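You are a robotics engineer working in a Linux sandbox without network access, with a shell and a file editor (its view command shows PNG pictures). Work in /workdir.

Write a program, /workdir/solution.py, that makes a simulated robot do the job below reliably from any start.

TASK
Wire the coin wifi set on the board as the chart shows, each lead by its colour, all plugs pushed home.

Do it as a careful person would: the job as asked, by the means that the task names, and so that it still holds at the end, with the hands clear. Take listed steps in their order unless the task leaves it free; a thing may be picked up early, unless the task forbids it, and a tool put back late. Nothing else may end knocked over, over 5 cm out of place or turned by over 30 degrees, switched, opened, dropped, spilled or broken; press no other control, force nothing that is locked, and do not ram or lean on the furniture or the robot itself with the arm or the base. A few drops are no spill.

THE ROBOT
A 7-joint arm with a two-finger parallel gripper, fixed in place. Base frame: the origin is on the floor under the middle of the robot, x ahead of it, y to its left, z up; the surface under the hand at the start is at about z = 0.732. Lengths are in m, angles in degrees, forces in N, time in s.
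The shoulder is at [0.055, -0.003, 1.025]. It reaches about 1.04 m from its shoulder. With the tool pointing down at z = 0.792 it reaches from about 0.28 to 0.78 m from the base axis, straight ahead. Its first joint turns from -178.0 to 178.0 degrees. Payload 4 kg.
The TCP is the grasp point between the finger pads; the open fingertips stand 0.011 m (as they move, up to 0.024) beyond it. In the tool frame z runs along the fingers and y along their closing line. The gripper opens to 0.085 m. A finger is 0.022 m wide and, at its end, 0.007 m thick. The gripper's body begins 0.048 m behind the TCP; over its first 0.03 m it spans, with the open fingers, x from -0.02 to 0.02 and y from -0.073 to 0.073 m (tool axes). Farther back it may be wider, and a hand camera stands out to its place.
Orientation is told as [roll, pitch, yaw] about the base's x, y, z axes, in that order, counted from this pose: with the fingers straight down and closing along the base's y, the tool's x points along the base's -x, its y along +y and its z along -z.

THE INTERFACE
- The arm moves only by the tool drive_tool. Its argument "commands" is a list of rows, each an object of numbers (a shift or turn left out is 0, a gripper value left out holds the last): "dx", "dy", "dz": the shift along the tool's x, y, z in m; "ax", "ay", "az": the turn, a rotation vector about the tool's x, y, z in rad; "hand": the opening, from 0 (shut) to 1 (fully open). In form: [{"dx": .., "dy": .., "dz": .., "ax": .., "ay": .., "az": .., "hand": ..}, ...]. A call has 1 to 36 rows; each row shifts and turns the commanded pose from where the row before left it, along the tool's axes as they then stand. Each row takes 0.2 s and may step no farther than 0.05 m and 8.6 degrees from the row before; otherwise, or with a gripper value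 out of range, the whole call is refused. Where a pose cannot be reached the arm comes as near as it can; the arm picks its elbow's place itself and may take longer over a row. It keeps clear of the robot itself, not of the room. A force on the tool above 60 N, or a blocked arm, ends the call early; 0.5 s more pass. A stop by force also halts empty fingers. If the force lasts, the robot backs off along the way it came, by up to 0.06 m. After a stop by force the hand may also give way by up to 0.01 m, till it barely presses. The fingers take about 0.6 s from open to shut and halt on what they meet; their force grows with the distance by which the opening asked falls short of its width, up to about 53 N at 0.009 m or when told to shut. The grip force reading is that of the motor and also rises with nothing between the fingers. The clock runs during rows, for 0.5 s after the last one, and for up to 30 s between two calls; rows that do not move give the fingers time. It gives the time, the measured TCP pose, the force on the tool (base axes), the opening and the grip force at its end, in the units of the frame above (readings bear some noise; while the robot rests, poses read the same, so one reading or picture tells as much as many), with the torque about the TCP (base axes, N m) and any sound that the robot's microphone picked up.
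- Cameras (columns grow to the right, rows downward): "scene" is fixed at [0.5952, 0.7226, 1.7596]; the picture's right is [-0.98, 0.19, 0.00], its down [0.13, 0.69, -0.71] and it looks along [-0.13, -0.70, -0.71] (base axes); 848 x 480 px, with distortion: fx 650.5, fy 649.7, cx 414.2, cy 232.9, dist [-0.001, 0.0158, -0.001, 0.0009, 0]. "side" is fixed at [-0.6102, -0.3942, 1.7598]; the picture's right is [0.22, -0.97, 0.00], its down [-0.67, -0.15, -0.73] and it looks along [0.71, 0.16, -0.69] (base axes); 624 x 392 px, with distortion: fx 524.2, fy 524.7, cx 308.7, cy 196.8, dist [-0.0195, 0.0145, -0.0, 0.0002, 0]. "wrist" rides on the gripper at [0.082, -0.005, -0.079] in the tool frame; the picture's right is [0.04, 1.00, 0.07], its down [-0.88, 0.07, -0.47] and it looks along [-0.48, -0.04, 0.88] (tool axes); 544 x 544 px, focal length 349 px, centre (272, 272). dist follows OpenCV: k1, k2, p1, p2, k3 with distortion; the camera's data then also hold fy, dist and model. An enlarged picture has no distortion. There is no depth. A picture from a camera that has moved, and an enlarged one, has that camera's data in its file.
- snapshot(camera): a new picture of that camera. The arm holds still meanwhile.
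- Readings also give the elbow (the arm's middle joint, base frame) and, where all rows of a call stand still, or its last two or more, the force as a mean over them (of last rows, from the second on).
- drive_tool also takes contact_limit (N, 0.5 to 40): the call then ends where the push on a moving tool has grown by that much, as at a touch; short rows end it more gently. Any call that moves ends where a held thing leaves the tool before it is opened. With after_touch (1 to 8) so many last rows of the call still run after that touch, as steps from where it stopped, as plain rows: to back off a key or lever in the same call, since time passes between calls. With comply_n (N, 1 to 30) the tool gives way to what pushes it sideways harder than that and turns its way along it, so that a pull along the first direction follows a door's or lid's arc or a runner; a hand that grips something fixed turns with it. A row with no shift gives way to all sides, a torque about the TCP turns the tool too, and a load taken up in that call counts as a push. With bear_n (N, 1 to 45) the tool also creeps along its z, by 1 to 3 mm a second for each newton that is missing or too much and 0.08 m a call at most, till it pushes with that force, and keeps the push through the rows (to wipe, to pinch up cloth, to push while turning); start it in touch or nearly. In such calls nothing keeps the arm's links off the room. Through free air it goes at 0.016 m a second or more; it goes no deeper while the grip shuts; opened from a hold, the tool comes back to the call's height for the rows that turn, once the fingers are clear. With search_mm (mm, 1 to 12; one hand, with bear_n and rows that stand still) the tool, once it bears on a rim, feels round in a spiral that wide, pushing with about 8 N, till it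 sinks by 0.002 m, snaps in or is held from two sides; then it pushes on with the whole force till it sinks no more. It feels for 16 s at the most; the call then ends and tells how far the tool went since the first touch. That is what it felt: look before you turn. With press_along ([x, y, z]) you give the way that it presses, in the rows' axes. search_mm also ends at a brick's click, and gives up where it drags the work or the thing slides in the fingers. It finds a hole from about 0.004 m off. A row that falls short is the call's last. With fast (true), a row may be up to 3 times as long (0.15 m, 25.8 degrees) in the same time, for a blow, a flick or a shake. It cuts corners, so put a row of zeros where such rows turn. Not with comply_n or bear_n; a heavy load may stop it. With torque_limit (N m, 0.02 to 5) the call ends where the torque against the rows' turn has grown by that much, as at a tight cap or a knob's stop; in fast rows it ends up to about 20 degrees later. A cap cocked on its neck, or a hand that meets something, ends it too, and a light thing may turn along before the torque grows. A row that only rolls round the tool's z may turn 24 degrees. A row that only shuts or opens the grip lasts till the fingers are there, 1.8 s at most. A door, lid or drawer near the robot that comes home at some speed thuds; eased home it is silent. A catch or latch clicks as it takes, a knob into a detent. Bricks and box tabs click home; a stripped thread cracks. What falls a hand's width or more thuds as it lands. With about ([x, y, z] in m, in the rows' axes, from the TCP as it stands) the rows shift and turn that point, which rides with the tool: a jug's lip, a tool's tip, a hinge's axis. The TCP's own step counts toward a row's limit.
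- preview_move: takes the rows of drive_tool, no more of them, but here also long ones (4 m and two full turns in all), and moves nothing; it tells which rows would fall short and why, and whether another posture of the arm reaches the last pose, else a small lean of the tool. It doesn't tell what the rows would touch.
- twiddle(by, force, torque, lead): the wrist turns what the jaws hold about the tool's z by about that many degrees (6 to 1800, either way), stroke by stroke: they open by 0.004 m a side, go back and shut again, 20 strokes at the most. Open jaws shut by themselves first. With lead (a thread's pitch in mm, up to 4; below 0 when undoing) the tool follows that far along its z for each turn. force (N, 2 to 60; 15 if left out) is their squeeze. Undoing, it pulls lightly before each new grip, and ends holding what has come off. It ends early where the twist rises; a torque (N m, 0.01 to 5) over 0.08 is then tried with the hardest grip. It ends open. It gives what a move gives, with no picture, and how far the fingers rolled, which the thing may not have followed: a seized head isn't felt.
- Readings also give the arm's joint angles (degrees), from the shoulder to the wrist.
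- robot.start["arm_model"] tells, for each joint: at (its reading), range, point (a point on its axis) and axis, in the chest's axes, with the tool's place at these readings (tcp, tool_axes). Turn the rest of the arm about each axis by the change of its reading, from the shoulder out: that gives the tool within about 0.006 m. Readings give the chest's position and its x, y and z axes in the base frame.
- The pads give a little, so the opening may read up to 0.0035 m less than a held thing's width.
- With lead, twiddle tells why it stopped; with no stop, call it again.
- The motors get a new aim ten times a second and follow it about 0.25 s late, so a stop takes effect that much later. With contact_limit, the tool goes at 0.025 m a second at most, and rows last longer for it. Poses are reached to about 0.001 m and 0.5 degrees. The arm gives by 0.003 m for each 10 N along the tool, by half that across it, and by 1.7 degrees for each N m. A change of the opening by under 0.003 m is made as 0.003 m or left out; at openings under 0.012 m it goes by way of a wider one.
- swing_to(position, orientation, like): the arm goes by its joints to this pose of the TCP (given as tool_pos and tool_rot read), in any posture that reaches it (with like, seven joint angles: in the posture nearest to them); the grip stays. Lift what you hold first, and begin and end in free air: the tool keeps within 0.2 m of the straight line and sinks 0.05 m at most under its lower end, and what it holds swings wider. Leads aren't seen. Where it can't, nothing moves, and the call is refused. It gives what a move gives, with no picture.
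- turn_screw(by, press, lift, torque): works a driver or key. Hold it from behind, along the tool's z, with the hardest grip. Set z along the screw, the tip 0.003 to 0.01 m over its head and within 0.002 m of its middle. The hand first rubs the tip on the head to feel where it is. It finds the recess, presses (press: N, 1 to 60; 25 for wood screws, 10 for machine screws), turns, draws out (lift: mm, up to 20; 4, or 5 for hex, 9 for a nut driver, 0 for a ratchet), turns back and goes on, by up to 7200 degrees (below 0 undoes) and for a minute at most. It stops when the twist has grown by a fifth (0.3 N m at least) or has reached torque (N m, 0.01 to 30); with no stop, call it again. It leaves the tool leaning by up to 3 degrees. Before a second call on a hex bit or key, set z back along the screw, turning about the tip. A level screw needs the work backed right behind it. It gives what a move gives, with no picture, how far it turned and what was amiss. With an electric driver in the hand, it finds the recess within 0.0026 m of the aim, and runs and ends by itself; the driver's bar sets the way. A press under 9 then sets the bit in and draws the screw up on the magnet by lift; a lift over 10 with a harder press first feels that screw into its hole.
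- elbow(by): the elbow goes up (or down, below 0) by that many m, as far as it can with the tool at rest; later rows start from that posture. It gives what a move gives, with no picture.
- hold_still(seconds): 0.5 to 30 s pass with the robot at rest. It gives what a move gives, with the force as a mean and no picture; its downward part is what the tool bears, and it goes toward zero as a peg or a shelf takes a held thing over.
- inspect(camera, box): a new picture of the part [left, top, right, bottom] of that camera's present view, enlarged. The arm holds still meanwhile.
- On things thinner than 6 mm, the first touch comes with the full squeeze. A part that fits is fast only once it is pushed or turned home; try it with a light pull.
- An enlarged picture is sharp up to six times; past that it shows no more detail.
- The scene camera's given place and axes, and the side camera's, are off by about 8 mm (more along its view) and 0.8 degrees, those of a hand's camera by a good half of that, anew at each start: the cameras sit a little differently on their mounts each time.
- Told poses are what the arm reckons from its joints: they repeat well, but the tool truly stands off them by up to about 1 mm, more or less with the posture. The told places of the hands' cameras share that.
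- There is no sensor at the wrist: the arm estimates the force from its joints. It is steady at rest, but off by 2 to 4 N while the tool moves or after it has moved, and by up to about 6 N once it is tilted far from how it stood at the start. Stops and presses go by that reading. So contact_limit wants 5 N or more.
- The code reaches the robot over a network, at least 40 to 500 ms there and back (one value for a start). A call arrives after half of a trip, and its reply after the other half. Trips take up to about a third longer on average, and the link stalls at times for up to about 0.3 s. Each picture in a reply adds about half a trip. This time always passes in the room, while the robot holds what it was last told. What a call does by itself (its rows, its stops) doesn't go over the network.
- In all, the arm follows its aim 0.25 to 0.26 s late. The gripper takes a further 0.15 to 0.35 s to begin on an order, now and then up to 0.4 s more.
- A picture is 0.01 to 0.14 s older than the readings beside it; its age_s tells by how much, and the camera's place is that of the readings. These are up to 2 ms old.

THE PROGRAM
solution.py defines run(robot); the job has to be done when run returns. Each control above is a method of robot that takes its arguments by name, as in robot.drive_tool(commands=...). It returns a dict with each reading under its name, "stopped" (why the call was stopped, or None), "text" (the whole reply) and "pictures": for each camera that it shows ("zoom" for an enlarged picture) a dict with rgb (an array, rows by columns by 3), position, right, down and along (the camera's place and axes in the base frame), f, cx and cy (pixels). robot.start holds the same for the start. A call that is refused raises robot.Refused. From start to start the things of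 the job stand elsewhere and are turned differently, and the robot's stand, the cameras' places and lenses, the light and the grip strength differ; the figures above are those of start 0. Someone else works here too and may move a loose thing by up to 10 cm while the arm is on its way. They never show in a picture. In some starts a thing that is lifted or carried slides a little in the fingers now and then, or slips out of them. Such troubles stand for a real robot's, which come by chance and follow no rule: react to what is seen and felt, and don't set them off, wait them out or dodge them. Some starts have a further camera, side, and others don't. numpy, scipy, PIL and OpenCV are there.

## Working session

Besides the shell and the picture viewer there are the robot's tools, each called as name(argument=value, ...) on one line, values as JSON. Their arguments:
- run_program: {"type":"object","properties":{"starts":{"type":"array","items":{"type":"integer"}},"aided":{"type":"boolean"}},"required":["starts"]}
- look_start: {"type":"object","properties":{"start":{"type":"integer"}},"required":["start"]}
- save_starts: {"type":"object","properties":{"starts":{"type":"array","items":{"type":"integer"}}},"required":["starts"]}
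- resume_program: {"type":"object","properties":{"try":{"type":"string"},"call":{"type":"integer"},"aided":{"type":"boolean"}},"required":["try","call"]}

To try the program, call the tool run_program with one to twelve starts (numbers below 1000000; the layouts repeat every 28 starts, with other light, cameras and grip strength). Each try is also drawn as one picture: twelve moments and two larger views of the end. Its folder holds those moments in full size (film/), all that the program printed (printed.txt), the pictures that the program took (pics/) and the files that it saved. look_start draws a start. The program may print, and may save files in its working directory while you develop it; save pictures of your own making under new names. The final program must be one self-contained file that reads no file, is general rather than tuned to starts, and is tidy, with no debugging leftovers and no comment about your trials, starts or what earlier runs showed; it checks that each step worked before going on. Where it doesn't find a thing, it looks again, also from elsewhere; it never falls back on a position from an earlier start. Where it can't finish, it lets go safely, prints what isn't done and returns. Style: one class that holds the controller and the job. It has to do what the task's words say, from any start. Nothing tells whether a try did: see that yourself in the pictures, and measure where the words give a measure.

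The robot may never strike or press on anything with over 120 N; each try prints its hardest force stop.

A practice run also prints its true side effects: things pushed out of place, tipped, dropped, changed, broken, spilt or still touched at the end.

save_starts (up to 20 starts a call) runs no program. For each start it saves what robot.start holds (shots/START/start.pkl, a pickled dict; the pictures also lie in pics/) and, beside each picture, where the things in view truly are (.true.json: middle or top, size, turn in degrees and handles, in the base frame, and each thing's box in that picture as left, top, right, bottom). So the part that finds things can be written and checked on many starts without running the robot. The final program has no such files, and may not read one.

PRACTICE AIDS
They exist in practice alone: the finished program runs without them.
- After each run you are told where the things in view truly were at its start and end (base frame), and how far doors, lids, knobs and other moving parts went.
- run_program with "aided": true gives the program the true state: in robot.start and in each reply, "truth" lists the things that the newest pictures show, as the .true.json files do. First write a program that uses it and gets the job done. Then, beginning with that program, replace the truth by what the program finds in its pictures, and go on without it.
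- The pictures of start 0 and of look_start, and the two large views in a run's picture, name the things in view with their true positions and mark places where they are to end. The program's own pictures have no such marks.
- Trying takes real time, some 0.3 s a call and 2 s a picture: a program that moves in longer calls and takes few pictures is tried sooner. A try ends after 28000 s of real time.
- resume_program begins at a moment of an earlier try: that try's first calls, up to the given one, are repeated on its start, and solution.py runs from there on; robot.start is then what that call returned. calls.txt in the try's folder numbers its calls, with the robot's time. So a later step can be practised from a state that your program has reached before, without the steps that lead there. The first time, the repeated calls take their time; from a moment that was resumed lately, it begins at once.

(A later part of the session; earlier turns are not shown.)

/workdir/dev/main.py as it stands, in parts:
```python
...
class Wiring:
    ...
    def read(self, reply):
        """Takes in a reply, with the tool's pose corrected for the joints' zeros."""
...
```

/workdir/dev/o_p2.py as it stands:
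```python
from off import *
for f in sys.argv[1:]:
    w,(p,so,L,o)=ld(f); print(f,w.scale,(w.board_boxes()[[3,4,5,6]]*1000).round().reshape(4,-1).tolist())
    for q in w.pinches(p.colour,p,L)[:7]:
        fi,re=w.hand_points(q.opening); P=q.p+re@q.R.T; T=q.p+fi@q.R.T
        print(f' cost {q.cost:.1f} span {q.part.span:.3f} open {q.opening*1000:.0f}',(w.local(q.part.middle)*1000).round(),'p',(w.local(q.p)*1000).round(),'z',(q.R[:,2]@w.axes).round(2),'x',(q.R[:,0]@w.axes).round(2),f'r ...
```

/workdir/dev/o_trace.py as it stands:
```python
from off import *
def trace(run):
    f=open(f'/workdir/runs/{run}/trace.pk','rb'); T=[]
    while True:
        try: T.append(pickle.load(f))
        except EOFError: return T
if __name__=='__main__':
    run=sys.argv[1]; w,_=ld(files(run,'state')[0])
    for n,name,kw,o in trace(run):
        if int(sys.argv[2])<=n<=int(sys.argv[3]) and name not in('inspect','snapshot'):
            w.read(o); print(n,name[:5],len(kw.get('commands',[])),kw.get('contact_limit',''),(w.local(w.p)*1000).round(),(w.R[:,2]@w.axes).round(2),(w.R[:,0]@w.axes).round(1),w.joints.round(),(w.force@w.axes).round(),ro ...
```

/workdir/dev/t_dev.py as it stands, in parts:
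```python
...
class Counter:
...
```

```bash
cd /workdir && ./lg 028_start151 930 1640 150 | grep -v "survey\|SETBACK\|raked"; grep -c "rake " runs/02*/log.txt | grep -v ":0"; cd runs/028_start151; python3 - <<'E'
import cv2,glob,numpy as np
F=[f for f in sorted(glob.glob('*_measure.jpg')) if 930<int(f[:4])<1640]
ims=[]
for f in F[:15]:
    im=cv2.resize(cv2.imread(f)[:,544:1088],(300,300)); cv2.putText(im,f[:4],(3,15),0,0.5,(0,255,255),1); ims.append(im)
while len(ims)%5: ims.append(0*im)
cv2.imwrite('/tmp/m.png',np.vstack([np.hstack(ims[i:i+5]) for i in range(0,len(ims),5)]))
E
```

```text
940 measure blue rj45 [255.4 -85.4 6.3] yaw -0 pitch 0 roll -2 fit 0.85 
940 plan controller WAN 0 NONE best 9.0
940 plan router LAN 0 NONE best 9.0
949 measure blue rj45 [-194.8 -87.3 6 ] yaw 175 pitch 0 roll 3 fit 0.80 
949 plan controller WAN 0 NONE best 9.0
949 plan router LAN 0 NONE best 9.0
959 rake [255.3 -80.6 12 ] [-2.4 2.2 -0.6]
1002 measure blue rj45 [260.4 -87.7 6.2] yaw -0 pitch 0 roll -2 fit 0.87 
1002 plan controller WAN 0 NONE best 9.0
1002 plan router LAN 0 NONE best 9.0
1011 measure blue rj45 [-190.3 -87.3 6.4] yaw 177 pitch 0 roll 0 fit 0.82 
1011 plan controller WAN 0 NONE best 9.0
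1011 plan router LAN 0 NONE best 9.0
1023 pinch cost 1.4 w 0.0 [234.4 -87.7 6 ] span 0.026 goal [-254.8 -159.6 6 ] -155 0.2
1060 measure blue rj45 [259.9 -86 5.8] yaw -1 pitch 0 roll 0 fit 0.84 
1060 plan controller WAN 0 NONE best 9.0
1060 plan router LAN 0 NONE best 9.0
1069 measure blue rj45 [-190.4 -87.3 6.1] yaw 177 pitch 1 roll -1 fit 0.79 
1069 plan controller WAN 0 NONE best 9.0
1069 plan router LAN 0 NONE best 9.0
1078 rake [260 -81.5 11.7] [-1.4 0.2 0.7]
1080 STOP drive_tool  5: the force on the tool passed its limit at 60 N [-94.1, 49.4, -17.0, 109.0, 30.5, -9.3, 90.3]
1122 measure blue rj45 [260.2 -88.4 6.1] yaw -4 pitch 0 roll 0 fit 0.84 
1131 measure blue rj45 [260.3 -88.3 6.2] yaw -4 pitch 0 roll -0 fit 0.87 
1131 plan controller WAN 0 NONE best 9.0
1131 plan router LAN 0 NONE best 9.0
1140 measure blue rj45 [-190.3 -87.4 6.3] yaw 177 pitch 0 roll 1 fit 0.81 
1140 plan controller WAN 0 NONE best 9.0
1140 plan router LAN 0 NONE best 9.0
1170 measure blue rj45 [260.3 -88.4 5.8] yaw -4 pitch 0 roll 0 fit 0.86 
1170 plan controller WAN 0 NONE best 9.0
1170 plan router LAN 0 NONE best 9.0
1179 measure blue rj45 [-32.8 -81.4 3.7] yaw 163 pitch 8 roll -62 fit 0.16 
1188 measure blue rj45 [-190.2 -87.3 6.4] yaw 177 pitch 0 roll 1 fit 0.83 
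1188 plan controller WAN 0 NONE best 9.0
1188 plan router LAN 0 NONE best 9.0
1226 measure blue rj45 [-190.1 -87.4 5.8] yaw 177 pitch 1 roll -1 fit 0.79 
1235 measure blue rj45 [-190.2 -87.3 6.1] yaw 177 pitch 0 roll 1 fit 0.79 
1235 plan controller WAN 0 NONE best 9.0
1235 plan router LAN 0 NONE best 9.0
1244 measure blue rj45 [260.4 -88.3 6.1] yaw -4 pitch 0 roll -0 fit 0.87 
1244 plan controller WAN 0 NONE best 9.0
1244 plan router LAN 0 NONE best 9.0
1256 pinch cost 1.4 w 0.0 [-164.2 -88.7 6.1] span 0.026 goal [-190.9 -179.5 6 ] -135 0.2
1292 measure blue rj45 [-28.8 -91.3 -2.4] yaw -179 pitch 12 roll -70 fit 0.18 
1301 measure blue rj45 [260.7 -88.1 5.9] yaw -4 pitch 0 roll -1 fit 0.84 
1301 plan controller WAN 0 NONE best 9.0
1301 plan router LAN 0 NONE best 9.0
1310 measure blue rj45 [-189.9 -85.2 6.3] yaw 178 pitch 0 roll 1 fit 0.81 
1310 plan controller WAN 0 NONE best 9.0
1310 plan router LAN 0 NONE best 9.0
1357 measure blue rj45 [-190 -85.1 6.4] yaw 178 pitch 0 roll -0 fit 0.83 
1366 measure blue rj45 [-189.9 -85.1 6.1] yaw 178 pitch 0 roll 0 fit 0.80 
1366 plan controller WAN 0 NONE best 9.0
1366 plan router LAN 0 NONE best 9.0
1375 measure blue rj45 [260.8 -88.2 5.7] yaw -4 pitch 0 roll -2 fit 0.80 
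1375 plan controller WAN 0 NONE best 9.0
1375 plan router LAN 0 NONE best 9.0
1385 rake [-189.5 -81.2 11.7] [-1.4 -0.2 -0.8]
1419 measure blue rj45 [-121.3 -80.8 4.1] yaw 172 pitch 10 roll 23 fit 0.16 
1428 measure blue rj45 [-190.2 -85.8 6.1] yaw 178 pitch 1 roll 1 fit 0.80 
1428 plan controller WAN 0 NONE best 9.0
1428 plan router LAN 0 NONE best 9.0
1437 measure blue rj45 [260.4 -88 5.8] yaw -3 pitch 1 roll 1 fit 0.79 
1437 plan controller WAN 0 NONE best 9.0
1437 plan router LAN 0 NONE best 9.0
1446 rake [-190.3 -81.3 11.8] [-1.3 1.3 -0.3]
1448 STOP drive_tool  5: the force on the tool passed its limit at 60 N [-3.7, 51.1, 27.6, 105.8, 1.2, -2.6, -129.3]
1490 measure blue rj45 [-190.6 -82 5.9] yaw 176 pitch 0 roll 1 fit 0.77 
1499 measure blue rj45 [-190.5 -82.1 6.3] yaw 176 pitch -0 roll 1 fit 0.74 
1499 plan controller WAN 0 NONE best 9.0
1499 plan router LAN 0 NONE best 9.0
1508 measure blue rj45 [260.2 -88 6 ] yaw -3 pitch 1 roll -2 fit 0.82 
1508 plan controller WAN 0 NONE best 9.0
1508 plan router LAN 0 NONE best 9.0
1538 measure blue rj45 [-23.3 -91.4 -3.7] yaw -179 pitch 11 roll -68 fit 0.19 
1547 measure blue rj45 [-190.4 -82.1 6 ] yaw 176 pitch 0 roll 1 fit 0.78 
1547 plan controller WAN 0 NONE best 9.0
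1547 plan router LAN 0 NONE best 9.0
1556 measure blue rj45 [260.3 -88 5.4] yaw -3 pitch 1 roll -1 fit 0.80 
1556 plan controller WAN 0 NONE best 9.0
1556 plan router LAN 0 NONE best 9.0
1576 pinch cost 8.3 w 1.2 [143.9 -94.7 2.6] span 0.146 goal [-110.1 -194.9 6 ] -112 0.4
1620 measure blue rj45 [32.8 -272.2 6.4] yaw -39 pitch -0 roll 0 fit 0.86 
1621 plan controller WAN 20 cost 0.08 slant 51 clutter 0.0 open 24 room 1.4 rolls [46.6 -8.7] swerve 0 n 53 cam B yz 0.00
1630 pre 0.86 [-0.8 -0.3 -0 ] twist 0
1637 grip w 14.8 gap 15.0 dp [-0.4 0.3 -0.2] [0 0.5 -0.1]
runs/020_start80/log.txt:1
runs/021_start94/log.txt:1
runs/026_start146/log.txt:3
runs/026_start150/log.txt:1
runs/028_start151/log.txt:4
runs/028_start164/log.txt:1
```

View /tmp/m.png

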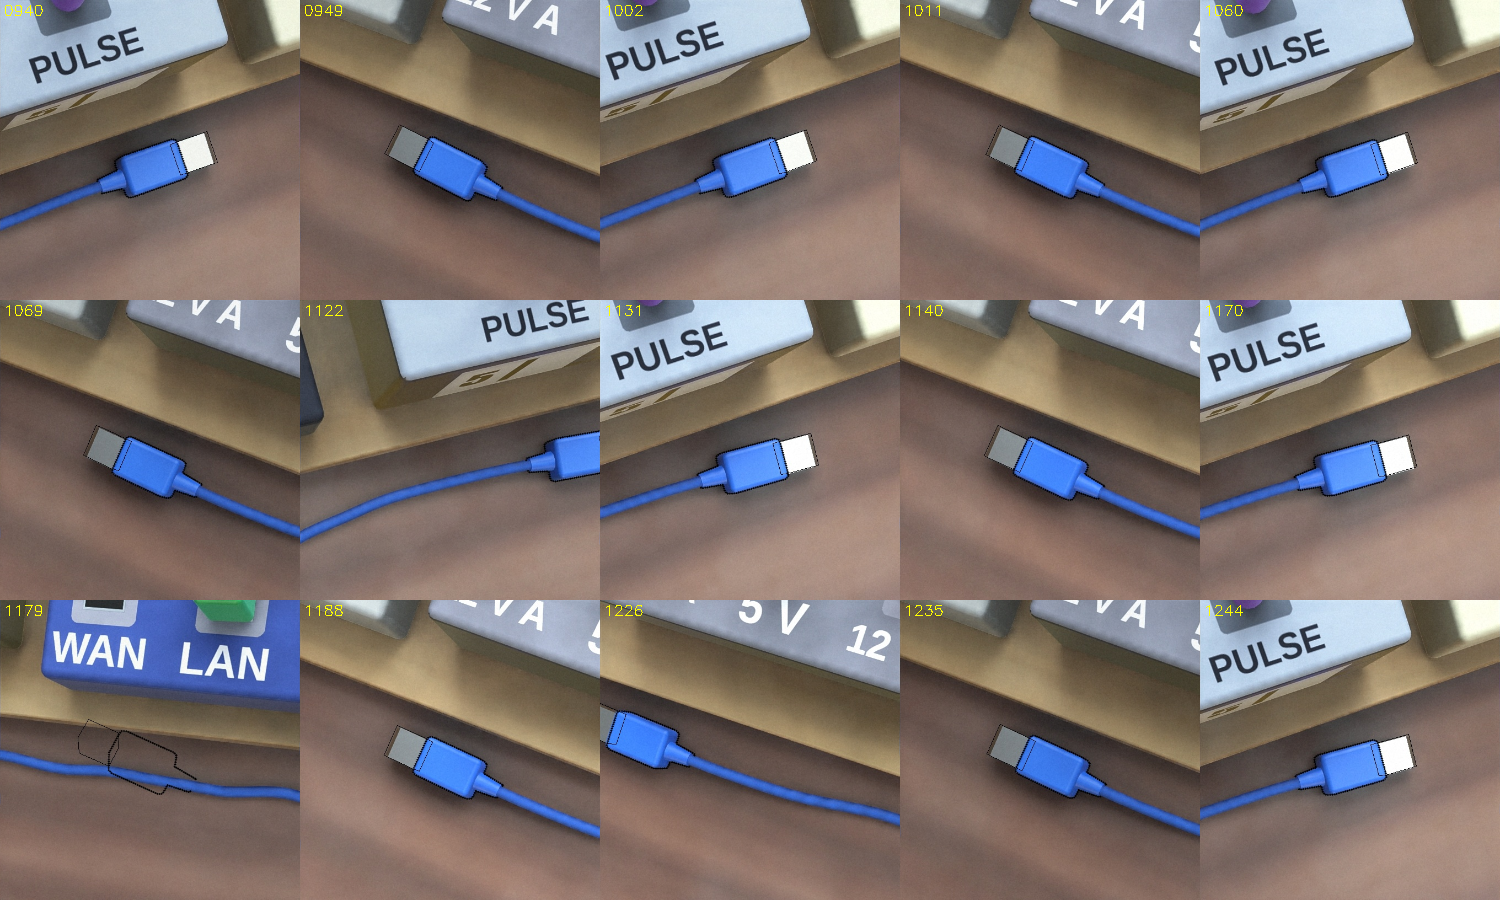

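```bash
cd /workdir && python3 - <<'E'
import glob,re
for f in sorted(glob.glob('runs/01[89]*/log.txt')+glob.glob('runs/02*/log.txt')):
    L=open(f).read().split('\n')
    for i,l in enumerate(L):
        if ' rake ' in l:
            b=[x for x in L[:i] if ' measure ' in x][-1:]; a=[x for x in L[i:] if ' measure ' in x][:1]
            g=lambda x: re.search(r'measure (.*) pitch',x[0]).group(1) if x else ''
            print(f[5:-8],l.split('[')[1].split(']')[0],'|',g(b),'->',g(a), 'STOP' if any('STOP' in x for x in L[i:i+5]) else '')
import collections
S=collections.Counter()
for f in sorted(glob.glob('runs/02*/log.txt')):
    for l in open(f):
        m=re.search(r'pinch cost (\S+) w (\S+) \[(.*?)\] span (\S+)',l)
        if m:
            w=float(m[2]); sp=float(m[4]); x,y,z=map(float,m[3].split())
            S['body' if sp==0 else 'boot' if sp==0.026 else 'cable','near' if y>-100 and z<12 else 'high' if z>=12 else 'free','miss' if w<0.5 else 'hit']+=1
print(sorted(S.items()))
E
cd dev; python3 o_trace.py 028_start151 1017 1025; python3 o_trace.py 028_start151 1252 1257; python3 o_p2.py 028_start151/1002_plan.pkz; python3 o_trace.py 028_start151 957 963
```

```text
019_start66 -52.7 -74.7  10.3 |  -> red barrel [-317.   -92.7    6. ] yaw -180 
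020_start80 341.3 -79.   11.6 | blue rj45 [-108.   -88.3    5.9] yaw -180 -> blue rj45 [ 340.6 -123.3    6.2] yaw -5 
021_start94 -316.6  -76.7    8.6 | red barrel [-54.  -78.2   5.1] yaw 1 -> red barrel [-316.6  -93.1    5.1] yaw -179 
026_start146 303.7 -77.5   7.9 | purple jack [303.9 -81.6   5.5] yaw 1 -> purple jack [304.2 -85.7   5.8] yaw 5 
026_start146 303.9 -81.1   8.4 | purple jack [304.2 -85.7   5.8] yaw 5 -> purple jack [214.5 -89.6   8. ] yaw 175 
026_start146 305.1 -79.4   7.6 | purple jack [305.1 -84.5   5.2] yaw 0 -> purple jack [305.2 -88.4   5.4] yaw 2 
026_start150 -54.8 -74.3   9.4 | red barrel [-316.7  -80.6    5.2] yaw -180 -> red barrel [-53.7 -87.8   5.5] yaw 2 
028_start151 255.3 -80.6  12.  | blue rj45 [-194.8  -87.3    6. ] yaw 175 -> blue rj45 [260.4 -87.7   6.2] yaw -0 
028_start151 260.  -81.5  11.7 | blue rj45 [-190.4  -87.3    6.1] yaw 177 -> blue rj45 [260.2 -88.4   6.1] yaw -4 STOP
028_start151 -189.5  -81.2   11.7 | blue rj45 [260.8 -88.2   5.7] yaw -4 -> blue rj45 [-121.3  -80.8    4.1] yaw 172 
028_start151 -190.3  -81.3   11.8 | blue rj45 [260.4 -88.    5.8] yaw -3 -> blue rj45 [-190.6  -82.     5.9] yaw 176 STOP
028_start164 340.9 -79.8  11.1 | blue rj45 [-108.2  -88.3    5.3] yaw -179 -> blue rj45 [ 340.6 -120.6    5.5] yaw -6 
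[(('body', 'free', 'hit'), 5), (('body', 'high', 'hit'), 2), (('body', 'near', 'hit'), 1), (('body', 'near', 'miss'), 1), (('boot', 'free', 'hit'), 15), (('boot', 'high', 'hit'), 3), (('boot', 'high', 'miss'), 1), (('boot', 'near', 'miss'), 3), (('cable', 'free', 'hit'), 16), (('cable', 'free', 'miss'), 3), (('cable', 'high', 'hit'), 15), (('cable', 'high', 'miss'), 5), (('cable', 'near', 'hit'), 9), (('cable', 'near', 'miss'), 5)]
1017 drive 5 10 [234. -91.  46.] [ 0.    0.34 -0.94] [ 1. -0. -0.] [-71.  47.   7.  94. -32.  23. -42.] [ 1.  0. -1.] 10.9 
1018 drive 2 10 [235. -91.  46.] [ 0.    0.34 -0.94] [ 1. -0. -0.] [-71.  47.   7.  94. -32.  24. -42.] [ 1. -2. -1.] 10.9 
1019 drive 2 10 [235. -92.  46.] [-0.    0.34 -0.94] [ 1.  0. -0.] [-71.  47.   7.  94. -32.  24. -42.] [ 0. -2. -1.] 10.9 
1020 drive 2 10 [234. -92.  46.] [ 0.    0.34 -0.94] [ 1. -0. -0.] [-71.  47.   7.  94. -32.  23. -42.] [ 1. -2. -1.] 10.9 
1021 drive 8 6 [234. -91.  33.] [ 0.    0.34 -0.94] [ 1. -0. -0.] [-72.  48.   6.  94. -32.  22. -41.] [-0. -3. -2.] 10.9 stopped in row 7: the force on the tool changed by
1022 drive 1  [234. -92.  33.] [ 0.    0.34 -0.94] [ 1. -0. -0.] [-72.  48.   6.  95. -32.  22. -41.] [-1. -2. -1.] 10.9 
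1023 drive 3  [234. -92.  33.] [ 0.    0.34 -0.94] [ 1. -0. -0.] [-72.  48.   6.  95. -32.  22. -41.] [-1. -1. -1.] 0.0 
1024 drive 4 22 [234. -91.  49.] [ 0.    0.34 -0.94] [ 1. -0. -0.] [-71.  46.   7.  94. -32.  24. -42.] [ 1. -1. -1.] 0.0 
1025 drive 12 11 [  79. -111.  169.] [ 0.    0.23 -0.97] [ 1.  -0.1 -0. ] [-42.  34.  24.  92. -21.  45. -78.] [ 1. -2. -4.] 0.0 
1252 drive 2 10 [-164.  -93.   46.] [ 0.02  0.34 -0.94] [-1.   0.1 -0. ] [-47.  53. -32.  90.  62.  39.  14.] [ 1. -2. -1.] 10.9 
1253 drive 2 10 [-165.  -92.   46.] [ 0.01  0.34 -0.94] [-1.  0.  0.] [-48.  53. -33.  89.  61.  39.  16.] [ 2. -1. -1.] 10.9 
1254 drive 8 6 [-164.  -92.   33.] [ 0.01  0.34 -0.94] [-1.  0.  0.] [-47.  54. -31.  90.  63.  38.  14.] [ 1. -2. -1.] 10.9 stopped in row 7: the force on the tool changed by
1255 drive 1  [-164.  -92.   33.] [ 0.01  0.34 -0.94] [-1.  0.  0.] [-47.  54. -31.  90.  63.  38.  14.] [ 1. -1. -1.] 10.9 
1256 drive 3  [-164.  -92.   33.] [ 0.01  0.34 -0.94] [-1.  0.  0.] [-47.  54. -31.  90.  63.  38.  14.] [ 1. -2. -1.] 0.0 
1257 drive 4 22 [-164.  -93.   49.] [ 0.01  0.34 -0.94] [-1.  0.  0.] [-48.  53. -32.  90.  61.  39.  16.] [ 1. -2. -3.] 0.0 
028_start151/1002_plan.pkz 0.9999179161801226 [[80.0, 166.0, -58.0, 58.0, 0.0, 40.0], [189.0, 275.0, -55.0, 55.0, 0.0, 61.0], [300.0, 376.0, -60.0, 60.0, 0.0, 46.0], [-365.0, 395.0, -72.0, 72.0, 0.0, 14.0]]
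 cost 1.4 span 0.026 open 11 [234. -88.   6.] p [234. -92.  26.] z [ 0.    0.34 -0.94] x [ 1. -0. -0.] roll -73 room 27 strain 0.0 ymax -68
 cost 1.6 span 0.026 open 11 [234. -88.   6.] p [234. -92.  26.] z [ 0.    0.34 -0.94] x [-1.  0.  0.] roll 107 room 27 strain 0.0 ymax -68
 cost 5.9 span 0.116 open 15 [144. -96.   3.] p [149. -95.  26.] z [-0.42 -0.05 -0.91] x [ 0.9   0.11 -0.42] roll -74 room 1 strain 2.3 ymax -43
 cost 5.9 span 0.116 open 15 [144. -96.   3.] p [149. -95.  26.] z [-0.42 -0.05 -0.91] x [ 0.9   0.11 -0.42] roll -74 room 1 strain 2.3 ymax -43
 cost 6.0 span 0.116 open 15 [144. -96.   3.] p [149. -95.  26.] z [-0.42 -0.05 -0.91] x [-0.9  -0.11  0.42] roll 106 room 1 strain 2.3 ymax -43
 cost 6.0 span 0.116 open 15 [144. -96.   3.] p [149. -95.  26.] z [-0.42 -0.05 -0.91] x [-0.9  -0.11  0.42] roll 106 room 1 strain 2.3 ymax -43
 cost 6.5 span 0.116 open 10 [144. -96.   3.] p [149. -95.  26.] z [-0.42 -0.05 -0.91] x [ 0.9   0.11 -0.42] roll -74 room 1 strain 2.3 ymax -45
957 drive 2 10 [255. -90.  49.] [-0.    0.57 -0.82] [ 1. -0. -0.] [-99.  51. -28. 105. -43.  -4. -15.] [ 1. -2. -1.] 0.0 
958 drive 8 6 [255. -89.  34.] [-0.    0.57 -0.82] [ 1. -0. -0.] [-100.   53.  -30.  105.  -41.   -7.  -14.] [ 1. -3.  0.] 0.0 stopped in row 8: the force on the tool changed by
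959 drive 1  [255. -90.  34.] [-0.    0.57 -0.82] [ 1. -0. -0.] [-100.   53.  -30.  105.  -41.   -7.  -14.] [ 1. -3. -1.] 0.0 
960 drive 2 12 [256. -94.  34.] [-0.    0.58 -0.82] [ 1. -0. -0.] [-102.   54.  -31.  106.  -40.   -8.  -14.] [1. 0. 1.] 0.0 
961 drive 10 12 [ 255. -135.   33.] [-0.    0.57 -0.82] [ 1. -0. -0.] [-108.   54.  -36.  113.  -36.  -13.  -15.] [ 1. -1.  1.] 0.0 
962 drive 8 12 [ 256. -135.   63.] [-0.    0.57 -0.82] [ 1. -0. -0.] [-107.   48.  -34.  113.  -39.   -8.  -15.] [ 1. -1. -1.] 0.0 
963 drive 3  [ 256. -135.   63.] [-0.    0.57 -0.82] [ 1. -0. -0.] [-107.   48.  -34.  113.  -39.   -8.  -15.] [ 1. -1. -1.] 24.8 
```

```bash
cd /workdir/dev; python3 o_trace.py 028_start165 200 208; python3 o_trace.py 028_start159 978 990
```

```text
200 drive 1  [-10.  16.  63.] [-0.7   0.01 -0.71] [-0.7  0.   0.7] [-72.  84. -33.  20. -10.  92. 107.] [5. 1. 3.] 7.7 
201 drive 3  [-12.  15.  63.] [-0.7   0.01 -0.71] [-0.7  0.   0.7] [-73.  83. -33.  22. -10.  91. 107.] [ 6. -1.  4.] 16.4 
202 drive 2 8 [ 30.  12. 105.] [-0.7   0.01 -0.71] [-0.7  0.   0.7] [-71.  87. -32.   1. -10. 107. 105.] [ 3. -1. -1.] 16.4 
203 drive 4 8 [ 30.  12. 113.] [-0.7   0.01 -0.71] [-0.7  0.   0.7] [-71.  86. -32.   1. -11. 107. 105.] [ 2. -1. -1.] 16.4 
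205 drive 12  [ -47. -205.  312.] [-0.32  0.28 -0.91] [-0.   1.   0.3] [-70.  13.  -9.  97. -23.  60.  28.] [ 3.  0. -0.] 16.4 
206 drive 3  [ -54. -222.  329.] [-0.29  0.3  -0.91] [0.1 1.  0.3] [-68.   8.  -8.  99. -22.  60.  19.] [ 2. -1.  0.] 16.4 
978 drive 1  [-42. -52.  61.] [-0.    0.96 -0.29] [0.  0.3 1. ] [ -46.   71.   -6.  133.  176.   98. -176.] [-6. -1.  1.] 14.8 
979 drive 3  [-41. -53.  62.] [-0.    0.95 -0.3 ] [0.  0.3 1. ] [ -46.   70.   -6.  133.  176.   96. -176.] [-2.  0.  1.] 23.6 
980 drive 2 8 [ -40. -110.   81.] [-0.    0.95 -0.3 ] [0.  0.3 1. ] [ -46.   73.   -8.  144.  175.  109. -176.] [-2. -1.  2.] 23.6 
981 drive 4 8 [ -41. -108.  102.] [ 0.    0.95 -0.3 ] [0.  0.3 1. ] [ -50.   70.  -13.  145.  175.  107. -170.] [-4. -1.  0.] 23.6 
982 drive 10  [ -42. -107.  104.] [-0.    0.95 -0.3 ] [0.  0.3 1. ] [ -54.   70.  -18.  145.  175.  106. -165.] [-2. -2.  2.] 23.6 
983 drive 9  [ -43. -107.  105.] [-0.    0.95 -0.31] [0.  0.3 1. ] [ -56.   70.  -20.  145.  175.  106. -163.] [-5. -2.  0.] 23.6 
986 drive 12  [-229.  -69.  343.] [ 0.04 -0.03 -1.  ] [-0.1  1.  -0. ] [-36.  49. -43.  35.  32. 106. -30.] [-2. -2. -1.] 23.6 
990 drive 7  [-345. -212.  326.] [ 0.35  0.38 -0.86] [-0.2  0.9  0.3] [ -9.  36. -35.  70.  48.  94. -67.] [-3. -3.  1.] 23.6 
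```

```bash
cd /workdir && ls && wc -l parts/* && cat parts/p0_head.py parts/p1_motion.py
```

```text
__pycache__
b.sh
dev
fin.sh
lg
old
parts
pics
runs
shots
sm
solution.py
start0
  122 parts/p0_head.py
  138 parts/p1_motion.py
   62 parts/p2_camera.py
  187 parts/p3_board.py
  348 parts/p4_leads.py
  337 parts/p5_plan.py
  379 parts/p6_job.py
 1573 total
"""Wires the coin wifi set: seven leads, fourteen plugs, each pushed home in its socket."""
import contextlib
import itertools
from types import SimpleNamespace as Record

import cv2
import numpy as np
from scipy.optimize import least_squares, minimize
from scipy.spatial import cKDTree
from scipy.spatial.transform import Rotation

MM = 1e-3
X, Y, Z = np.eye(3)
TOOL_DOWN = np.diag([-1.0, 1.0, -1.0])

# The board's frame: x from the router to the aerial, y away from the robot, z up from the table.
# Devices (mm): middle along x, width, depth, height of the top.
DEVICES = {
    "router": (-284.7, 126.0, 101.5, 42.5),
    "supply": (-142.0, 121.0, 91.5, 52.0),
    "controller": (0.0, 121.0, 116.0, 39.7),
    "injector": (123.0, 86.5, 116.0, 39.7),
    "coin": (232.1, 86.5, 111.0, 61.5),
    "aerial": (337.9, 76.5, 120.5, 46.0),
}
# Sockets (mm from the middle of their device) and the kind of plug that each takes.
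SOCKETS = {
    "router LAN": (-29.6, -22.0, "rj45"),
    "router 12V": (34.4, -22.0, "barrel"),
    "supply 12VA": (-41.4, -18.0, "barrel"),
    "supply 5V": (0.0, -18.0, "usb-a"),
    "supply 12VB": (41.4, -18.0, "barrel"),
    "controller WAN": (-41.4, -31.7, "rj45"),
    "controller LAN": (0.0, -31.7, "rj45"),
    "controller COIN": (41.4, -31.7, "jack"),
    "controller 5V": (-29.6, 16.6, "usb-c"),
    "injector DATA": (-21.7, -31.7, "rj45"),
    "injector OUT": (21.7, -31.7, "rj45"),
    "injector 12V": (0.0, 16.6, "barrel"),
    "coin PULSE": (0.0, -29.6, "jack"),
    "aerial LAN": (0.0, -33.6, "rj45"),
}
# The chart: the two sockets of each lead, in the order of work. Back rows and crowded sockets come first.
CHART = {
    "white": ("supply 5V", "controller 5V"),
    "red": ("router 12V", "supply 12VA"),
    "orange": ("supply 12VB", "injector 12V"),
    "green": ("controller LAN", "injector DATA"),
    "purple": ("controller COIN", "coin PULSE"),
    "yellow": ("injector OUT", "aerial LAN"),
    "blue": ("controller WAN", "router LAN"),
}
# The leads that a lead has to wait for, since it would stand in the way to their sockets.
AFTER = {"green": ("white", "orange"), "yellow": ("orange",), "blue": ("white", "red", "orange")}
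LENGTHS = {"white": 0.222, "orange": 0.33, "red": 0.222, "green": 0.222, "purple": 0.31, "yellow": 0.31, "blue": 0.407}
# The coloured leads: range of hue, least saturation, and the mix of red, green and blue in which each stands out.
HUES = {
    "orange": (12, 39, 0.3, (1.4, 0, -1)),
    "red": (-30, 12, 0.3, (1, -1, 0)),
    "green": (85, 175, 0.17, (-1, 1, 0)),
    "purple": (245, 315, 0.17, (0, -1, 1)),
    "yellow": (39, 85, 0.15, (0, 1.4, -1)),
    "blue": (185, 245, 0.42, (-1, 0, 1)),
}
# Plugs (mm): width, thickness and edge radius of the body, then width, thickness and length of the tip.
PLUGS = {
    "rj45": (15.0, 12.0, 1.8, 11.8, 8.2, 12.3),
    "barrel": (11.0, 11.0, 5.5, 5.5, 5.5, 9.5),
    "jack": (10.0, 10.0, 5.0, 3.5, 3.5, 13.5),
    "usb-a": (16.0, 9.0, 1.9, 12.0, 4.5, 8.5),
    "usb-c": (12.5, 8.0, 1.8, 8.3, 2.5, 6.2),
}
ROUND = ("barrel", "jack")
BODY, BOOT, CABLE = 22.5 * MM, 9 * MM, 3.8 * MM
BEZEL = (22.0, 19.0)
LINKS = (0.4208, 0.3143, 0.3095)
TABLE_HEIGHT, CLEAR = 0.732, 0.19
# Pulls (N) at which a cable counts as caught: on the empty hand, and when a lead is carried.
SNAG, TUG = 8, 11
# Where a plug is tried round its socket's middle (mm along and across the hand).
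PECKS = ((0, 0), (1.4, 0), (-1.4, 0), (2.8, 0), (0, 1.3), (0, -1.3), (0, 0), (-2.8, 0),
         (1.4, 1.8), (-1.4, -1.8), (-1.4, 1.8), (1.4, -1.8))
# The arm's stiffness (N/m) downward and sideways, and how far the pads give on a plug.
FIRM, STIFF, GIVE = 1900, 7000, 0.25 * MM
Setback = RuntimeError


def unit(v):
    v = np.asarray(v, float)
    return v / np.maximum(np.linalg.norm(v, axis=-1, keepdims=True), 1e-12)


def spin(vector):
    return Rotation.from_rotvec(vector).as_matrix()


def turn(axis, degrees):
    return spin(np.multiply.outer(np.radians(degrees), axis))


def heading(v):
    return np.degrees(np.arctan2(v[1], v[0]))


class Wiring:
    """The controller and the job."""

    def __init__(self, robot):
        self.robot = robot
        self.arm, self.chest = robot.start["arm_model"], np.array(robot.start["chest position"])
        self.shoulder = self.chest + np.array(self.arm["point"][0]) * [1, 1, 0]
        # Found by calibration: how the wrist camera is turned and shifted on its mount, and the zeros of joints 2 to 6.
        self.errors = np.zeros(11)
        self.sounds, self.shut = "", False
        self.read(robot.start)
        wrist = self.view(robot.start["pictures"]["wrist"])
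        self.eye_offset = self.R.T @ (wrist.eye - self.p)
        self.eye_axes = self.R.T @ wrist.axes
        self.focal, self.frame_size = wrist.f, len(wrist.rgb)
        self.shapes = {kind: self.plug_parts(kind) for kind in PLUGS}
        self.bands = {colour: list(look[:2]) for colour, look in HUES.items()}
        self.seated, self.extents, self.tried, self.shunned = set(), {}, [], []

    # ------------------------------------------------------------------ moving

    def twists(self):
        """How joints 2 to 6 turn the hand about the base's origin and shift it, for each radian."""
        R, shift, twists = np.eye(3), self.chest, []
        for axis, point, angle in zip(self.arm["axis"], self.arm["point"], self.joints - self.arm["at"]):
            pivot = R @ point + shift
            twists.append(np.r_[R @ axis, np.cross(pivot, R @ axis)])
            R = R @ turn(axis, angle)
            shift = pivot - R @ point
        return np.array(twists[1:6])

    def read(self, reply):
        """Takes in a reply, with the tool's pose corrected for the joints' zeros."""
        self.reply = reply
        self.joints = np.array(reply["joint angles"])
        twist = self.errors[6:] @ self.twists()
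        self.p = spin(twist[:3]) @ reply["tool_pos"] + twist[3:]
        self.R = spin(twist[:3]) @ Rotation.from_euler("xyz", reply["tool_rot"], degrees=True).as_matrix() @ TOOL_DOWN
        self.force = np.array(reply["wrist_force"])
        self.width = reply["gripper_width"]
        self.sounds += reply.get("heard") or ""
        return reply

    def rows(self, poses, step=0.048, angle=8.5):
        """Rows that lead from the present pose through the given ones."""
        rows, p0, R0 = [], self.p, self.R
        for p, R in poses:
            w = Rotation.from_matrix(R0.T @ R).as_rotvec()
            count = int(max(np.linalg.norm(p - p0) / step, np.degrees(np.linalg.norm(w)) / angle)) + 1
            for i in range(count):
                shift = (R0 @ spin(w * i / count)).T @ (p - p0)
                rows.append(dict(zip(("dx", "dy", "dz", "ax", "ay", "az"), (np.r_[shift, w] / count).tolist())))
            p0, R0 = p, R
        return rows

    def drive(self, rows, **options):
        """Runs the rows; tells whether they ran to their end."""
        for i in range(0, len(rows), 36):
            if self.read(self.robot.drive_tool(commands=rows[i:i + 36], **options))["stopped"]:
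                return False
        return True

    def move(self, p, R=None, settle=0, step=0.045, **options):
        return self.drive(self.rows([(p, self.R if R is None else R)], step) + [{}] * settle, **options)

    def follow(self, poses, **options):
        """Drives through the poses, and raises the elbow whenever it has swung low."""
        rows = self.rows(poses)
        for i in range(0, len(rows), 12):
            if not self.drive(rows[i:i + 12] + [{}, {}] * (i + 12 >= len(rows)), **options):
                return False
            for low in (70, 78, 78):
                if self.joints[1] > low and abs(self.joints[2]) > 40:
                    with contextlib.suppress(self.robot.Refused):
                        self.read(self.robot.elbow(by=0.1))
        return True

    def postures(self, p, R):
        """Joint angles with the elbow up, for both ways of the wrist, and the wrist's distance."""
        upper, fore, hand = LINKS
        w = p - hand * R[..., 2] - self.shoulder
        reach = np.linalg.norm(w, axis=-1)
        q4 = np.arccos(np.clip((reach ** 2 - upper ** 2 - fore ** 2) / (2 * upper * fore), -1, 1))
        q1 = np.arctan2(w[..., 1], w[..., 0])
        q2 = np.arccos(w[..., 2] / reach) - np.arctan2(fore * np.sin(q4), upper + fore * np.cos(q4))
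        M = turn(Y, -np.degrees(q2 + q4)) @ turn(Z, -np.degrees(q1)) @ R * [-1, -1, 1]
        ways = [np.stack([q1, q2, 0 * q1, q4, -np.arctan2(s * M[..., 1, 2], s * M[..., 0, 2]),
                          s * np.arccos(np.clip(M[..., 2, 2], -1, 1)),
                          -np.arctan2(s * M[..., 2, 1], -s * M[..., 2, 0])], -1) for s in (1, -1)]
        return np.degrees(ways), reach

    def align(self, p, R):
        """Creeps to a pose nearby, unless something is in the way; tells whether it got there."""
        for _ in range(4):
            if not self.move(p, R, settle=1, contact_limit=10) or np.linalg.norm(self.p - p) < 0.45 * MM:
                break
        return np.linalg.norm(self.p - p) < 2 * MM and Rotation.from_matrix(self.R.T @ R).magnitude() < 0.03

    def grip(self, opening):
        self.shut = opening == 0
        self.drive([dict(hand=min(1.0, opening / 0.085)), {}, {}])

    def roll(self, p, R):
        """The tool's lean from straight down, and its roll: zero with the camera turned away from the base."""
        lean = unit(np.cross(R[:, 2], Z)) * np.arccos(np.clip(-R[2, 2], -1, 1))
        outward = spin(-lean) @ R[:, 0]
        return lean, (heading(outward) - heading(p - self.shoulder) + 180) % 360 - 180

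    def upright(self, R, share=1.0):
        return spin(-share * self.roll(self.p, R)[0]) @ R

    def stop(self, p, R, near=0.0):
        """A pose with its roll, counted so that it lies near the given one."""
        roll = self.roll(p, R)[1]
        return p, R, roll + 360 * round((near - roll) / 360)

    def here(self):
        return self.stop(self.p, self.R, self.joints[4] + self.joints[6])

    def route(self, stops, step=0.04, angle=7.5):
        """Poses through the stops, between which lean and roll change evenly."""
        marks = [np.r_[p, self.roll(p, R)[0], np.radians(roll + heading(p - self.shoulder) + 180)] for p, R, roll in stops]
        poses = []
        for a, b in zip(marks, marks[1:]):
            count = int(max(np.linalg.norm(b[:3] - a[:3]) / step, np.degrees(np.linalg.norm(b[3:] - a[3:])) / angle)) + 1
            poses += [(m[:3], spin(m[3:6]) @ spin(m[6] * Z) @ TOOL_DOWN) for m in np.linspace(a, b, count + 1)[1:]]
        return poses

    def reachable(self, poses):
        picked = [poses[i] for i in np.unique(np.linspace(0, len(poses) - 1, 34).round().astype(int))]
        try:
            return "would fall short" not in self.robot.preview_move(commands=self.rows(picked, 4, 180))
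        except self.robot.Refused:
            return False

    def swing(self, p, R, roll):
        like = min(self.postures(p, R)[0], key=lambda q: abs(q[4]) + abs(q[4] + q[6] - roll))
        angles = Rotation.from_matrix(R @ TOOL_DOWN).as_euler("xyz", degrees=True)
        try:
            self.read(self.robot.swing_to(position=p.tolist(), orientation=angles.tolist(), like=like.tolist()))
        except self.robot.Refused:
            return False
        return True

    def travel(self, p, R, roll):
        """Takes the empty hand through free air, and by the joints if the arm has wound itself up."""
        for _ in range(2):
            poses = self.route([self.here(), (p, R, roll)])
            wound = abs(self.joints[2]) > 60 or abs(self.joints[4]) > 110 or not self.reachable(poses)
            if wound and min(self.p[2], p[2]) > TABLE_HEIGHT + 0.16 and self.swing(p, R, roll):
                poses = [(p, R)]
            if not self.follow(poses):
                raise Setback("the arm was stopped on its way")
            if np.linalg.norm(self.p - p) < 0.01 and Rotation.from_matrix(self.R.T @ R).magnitude() < 0.05:
                return True
        return False
```

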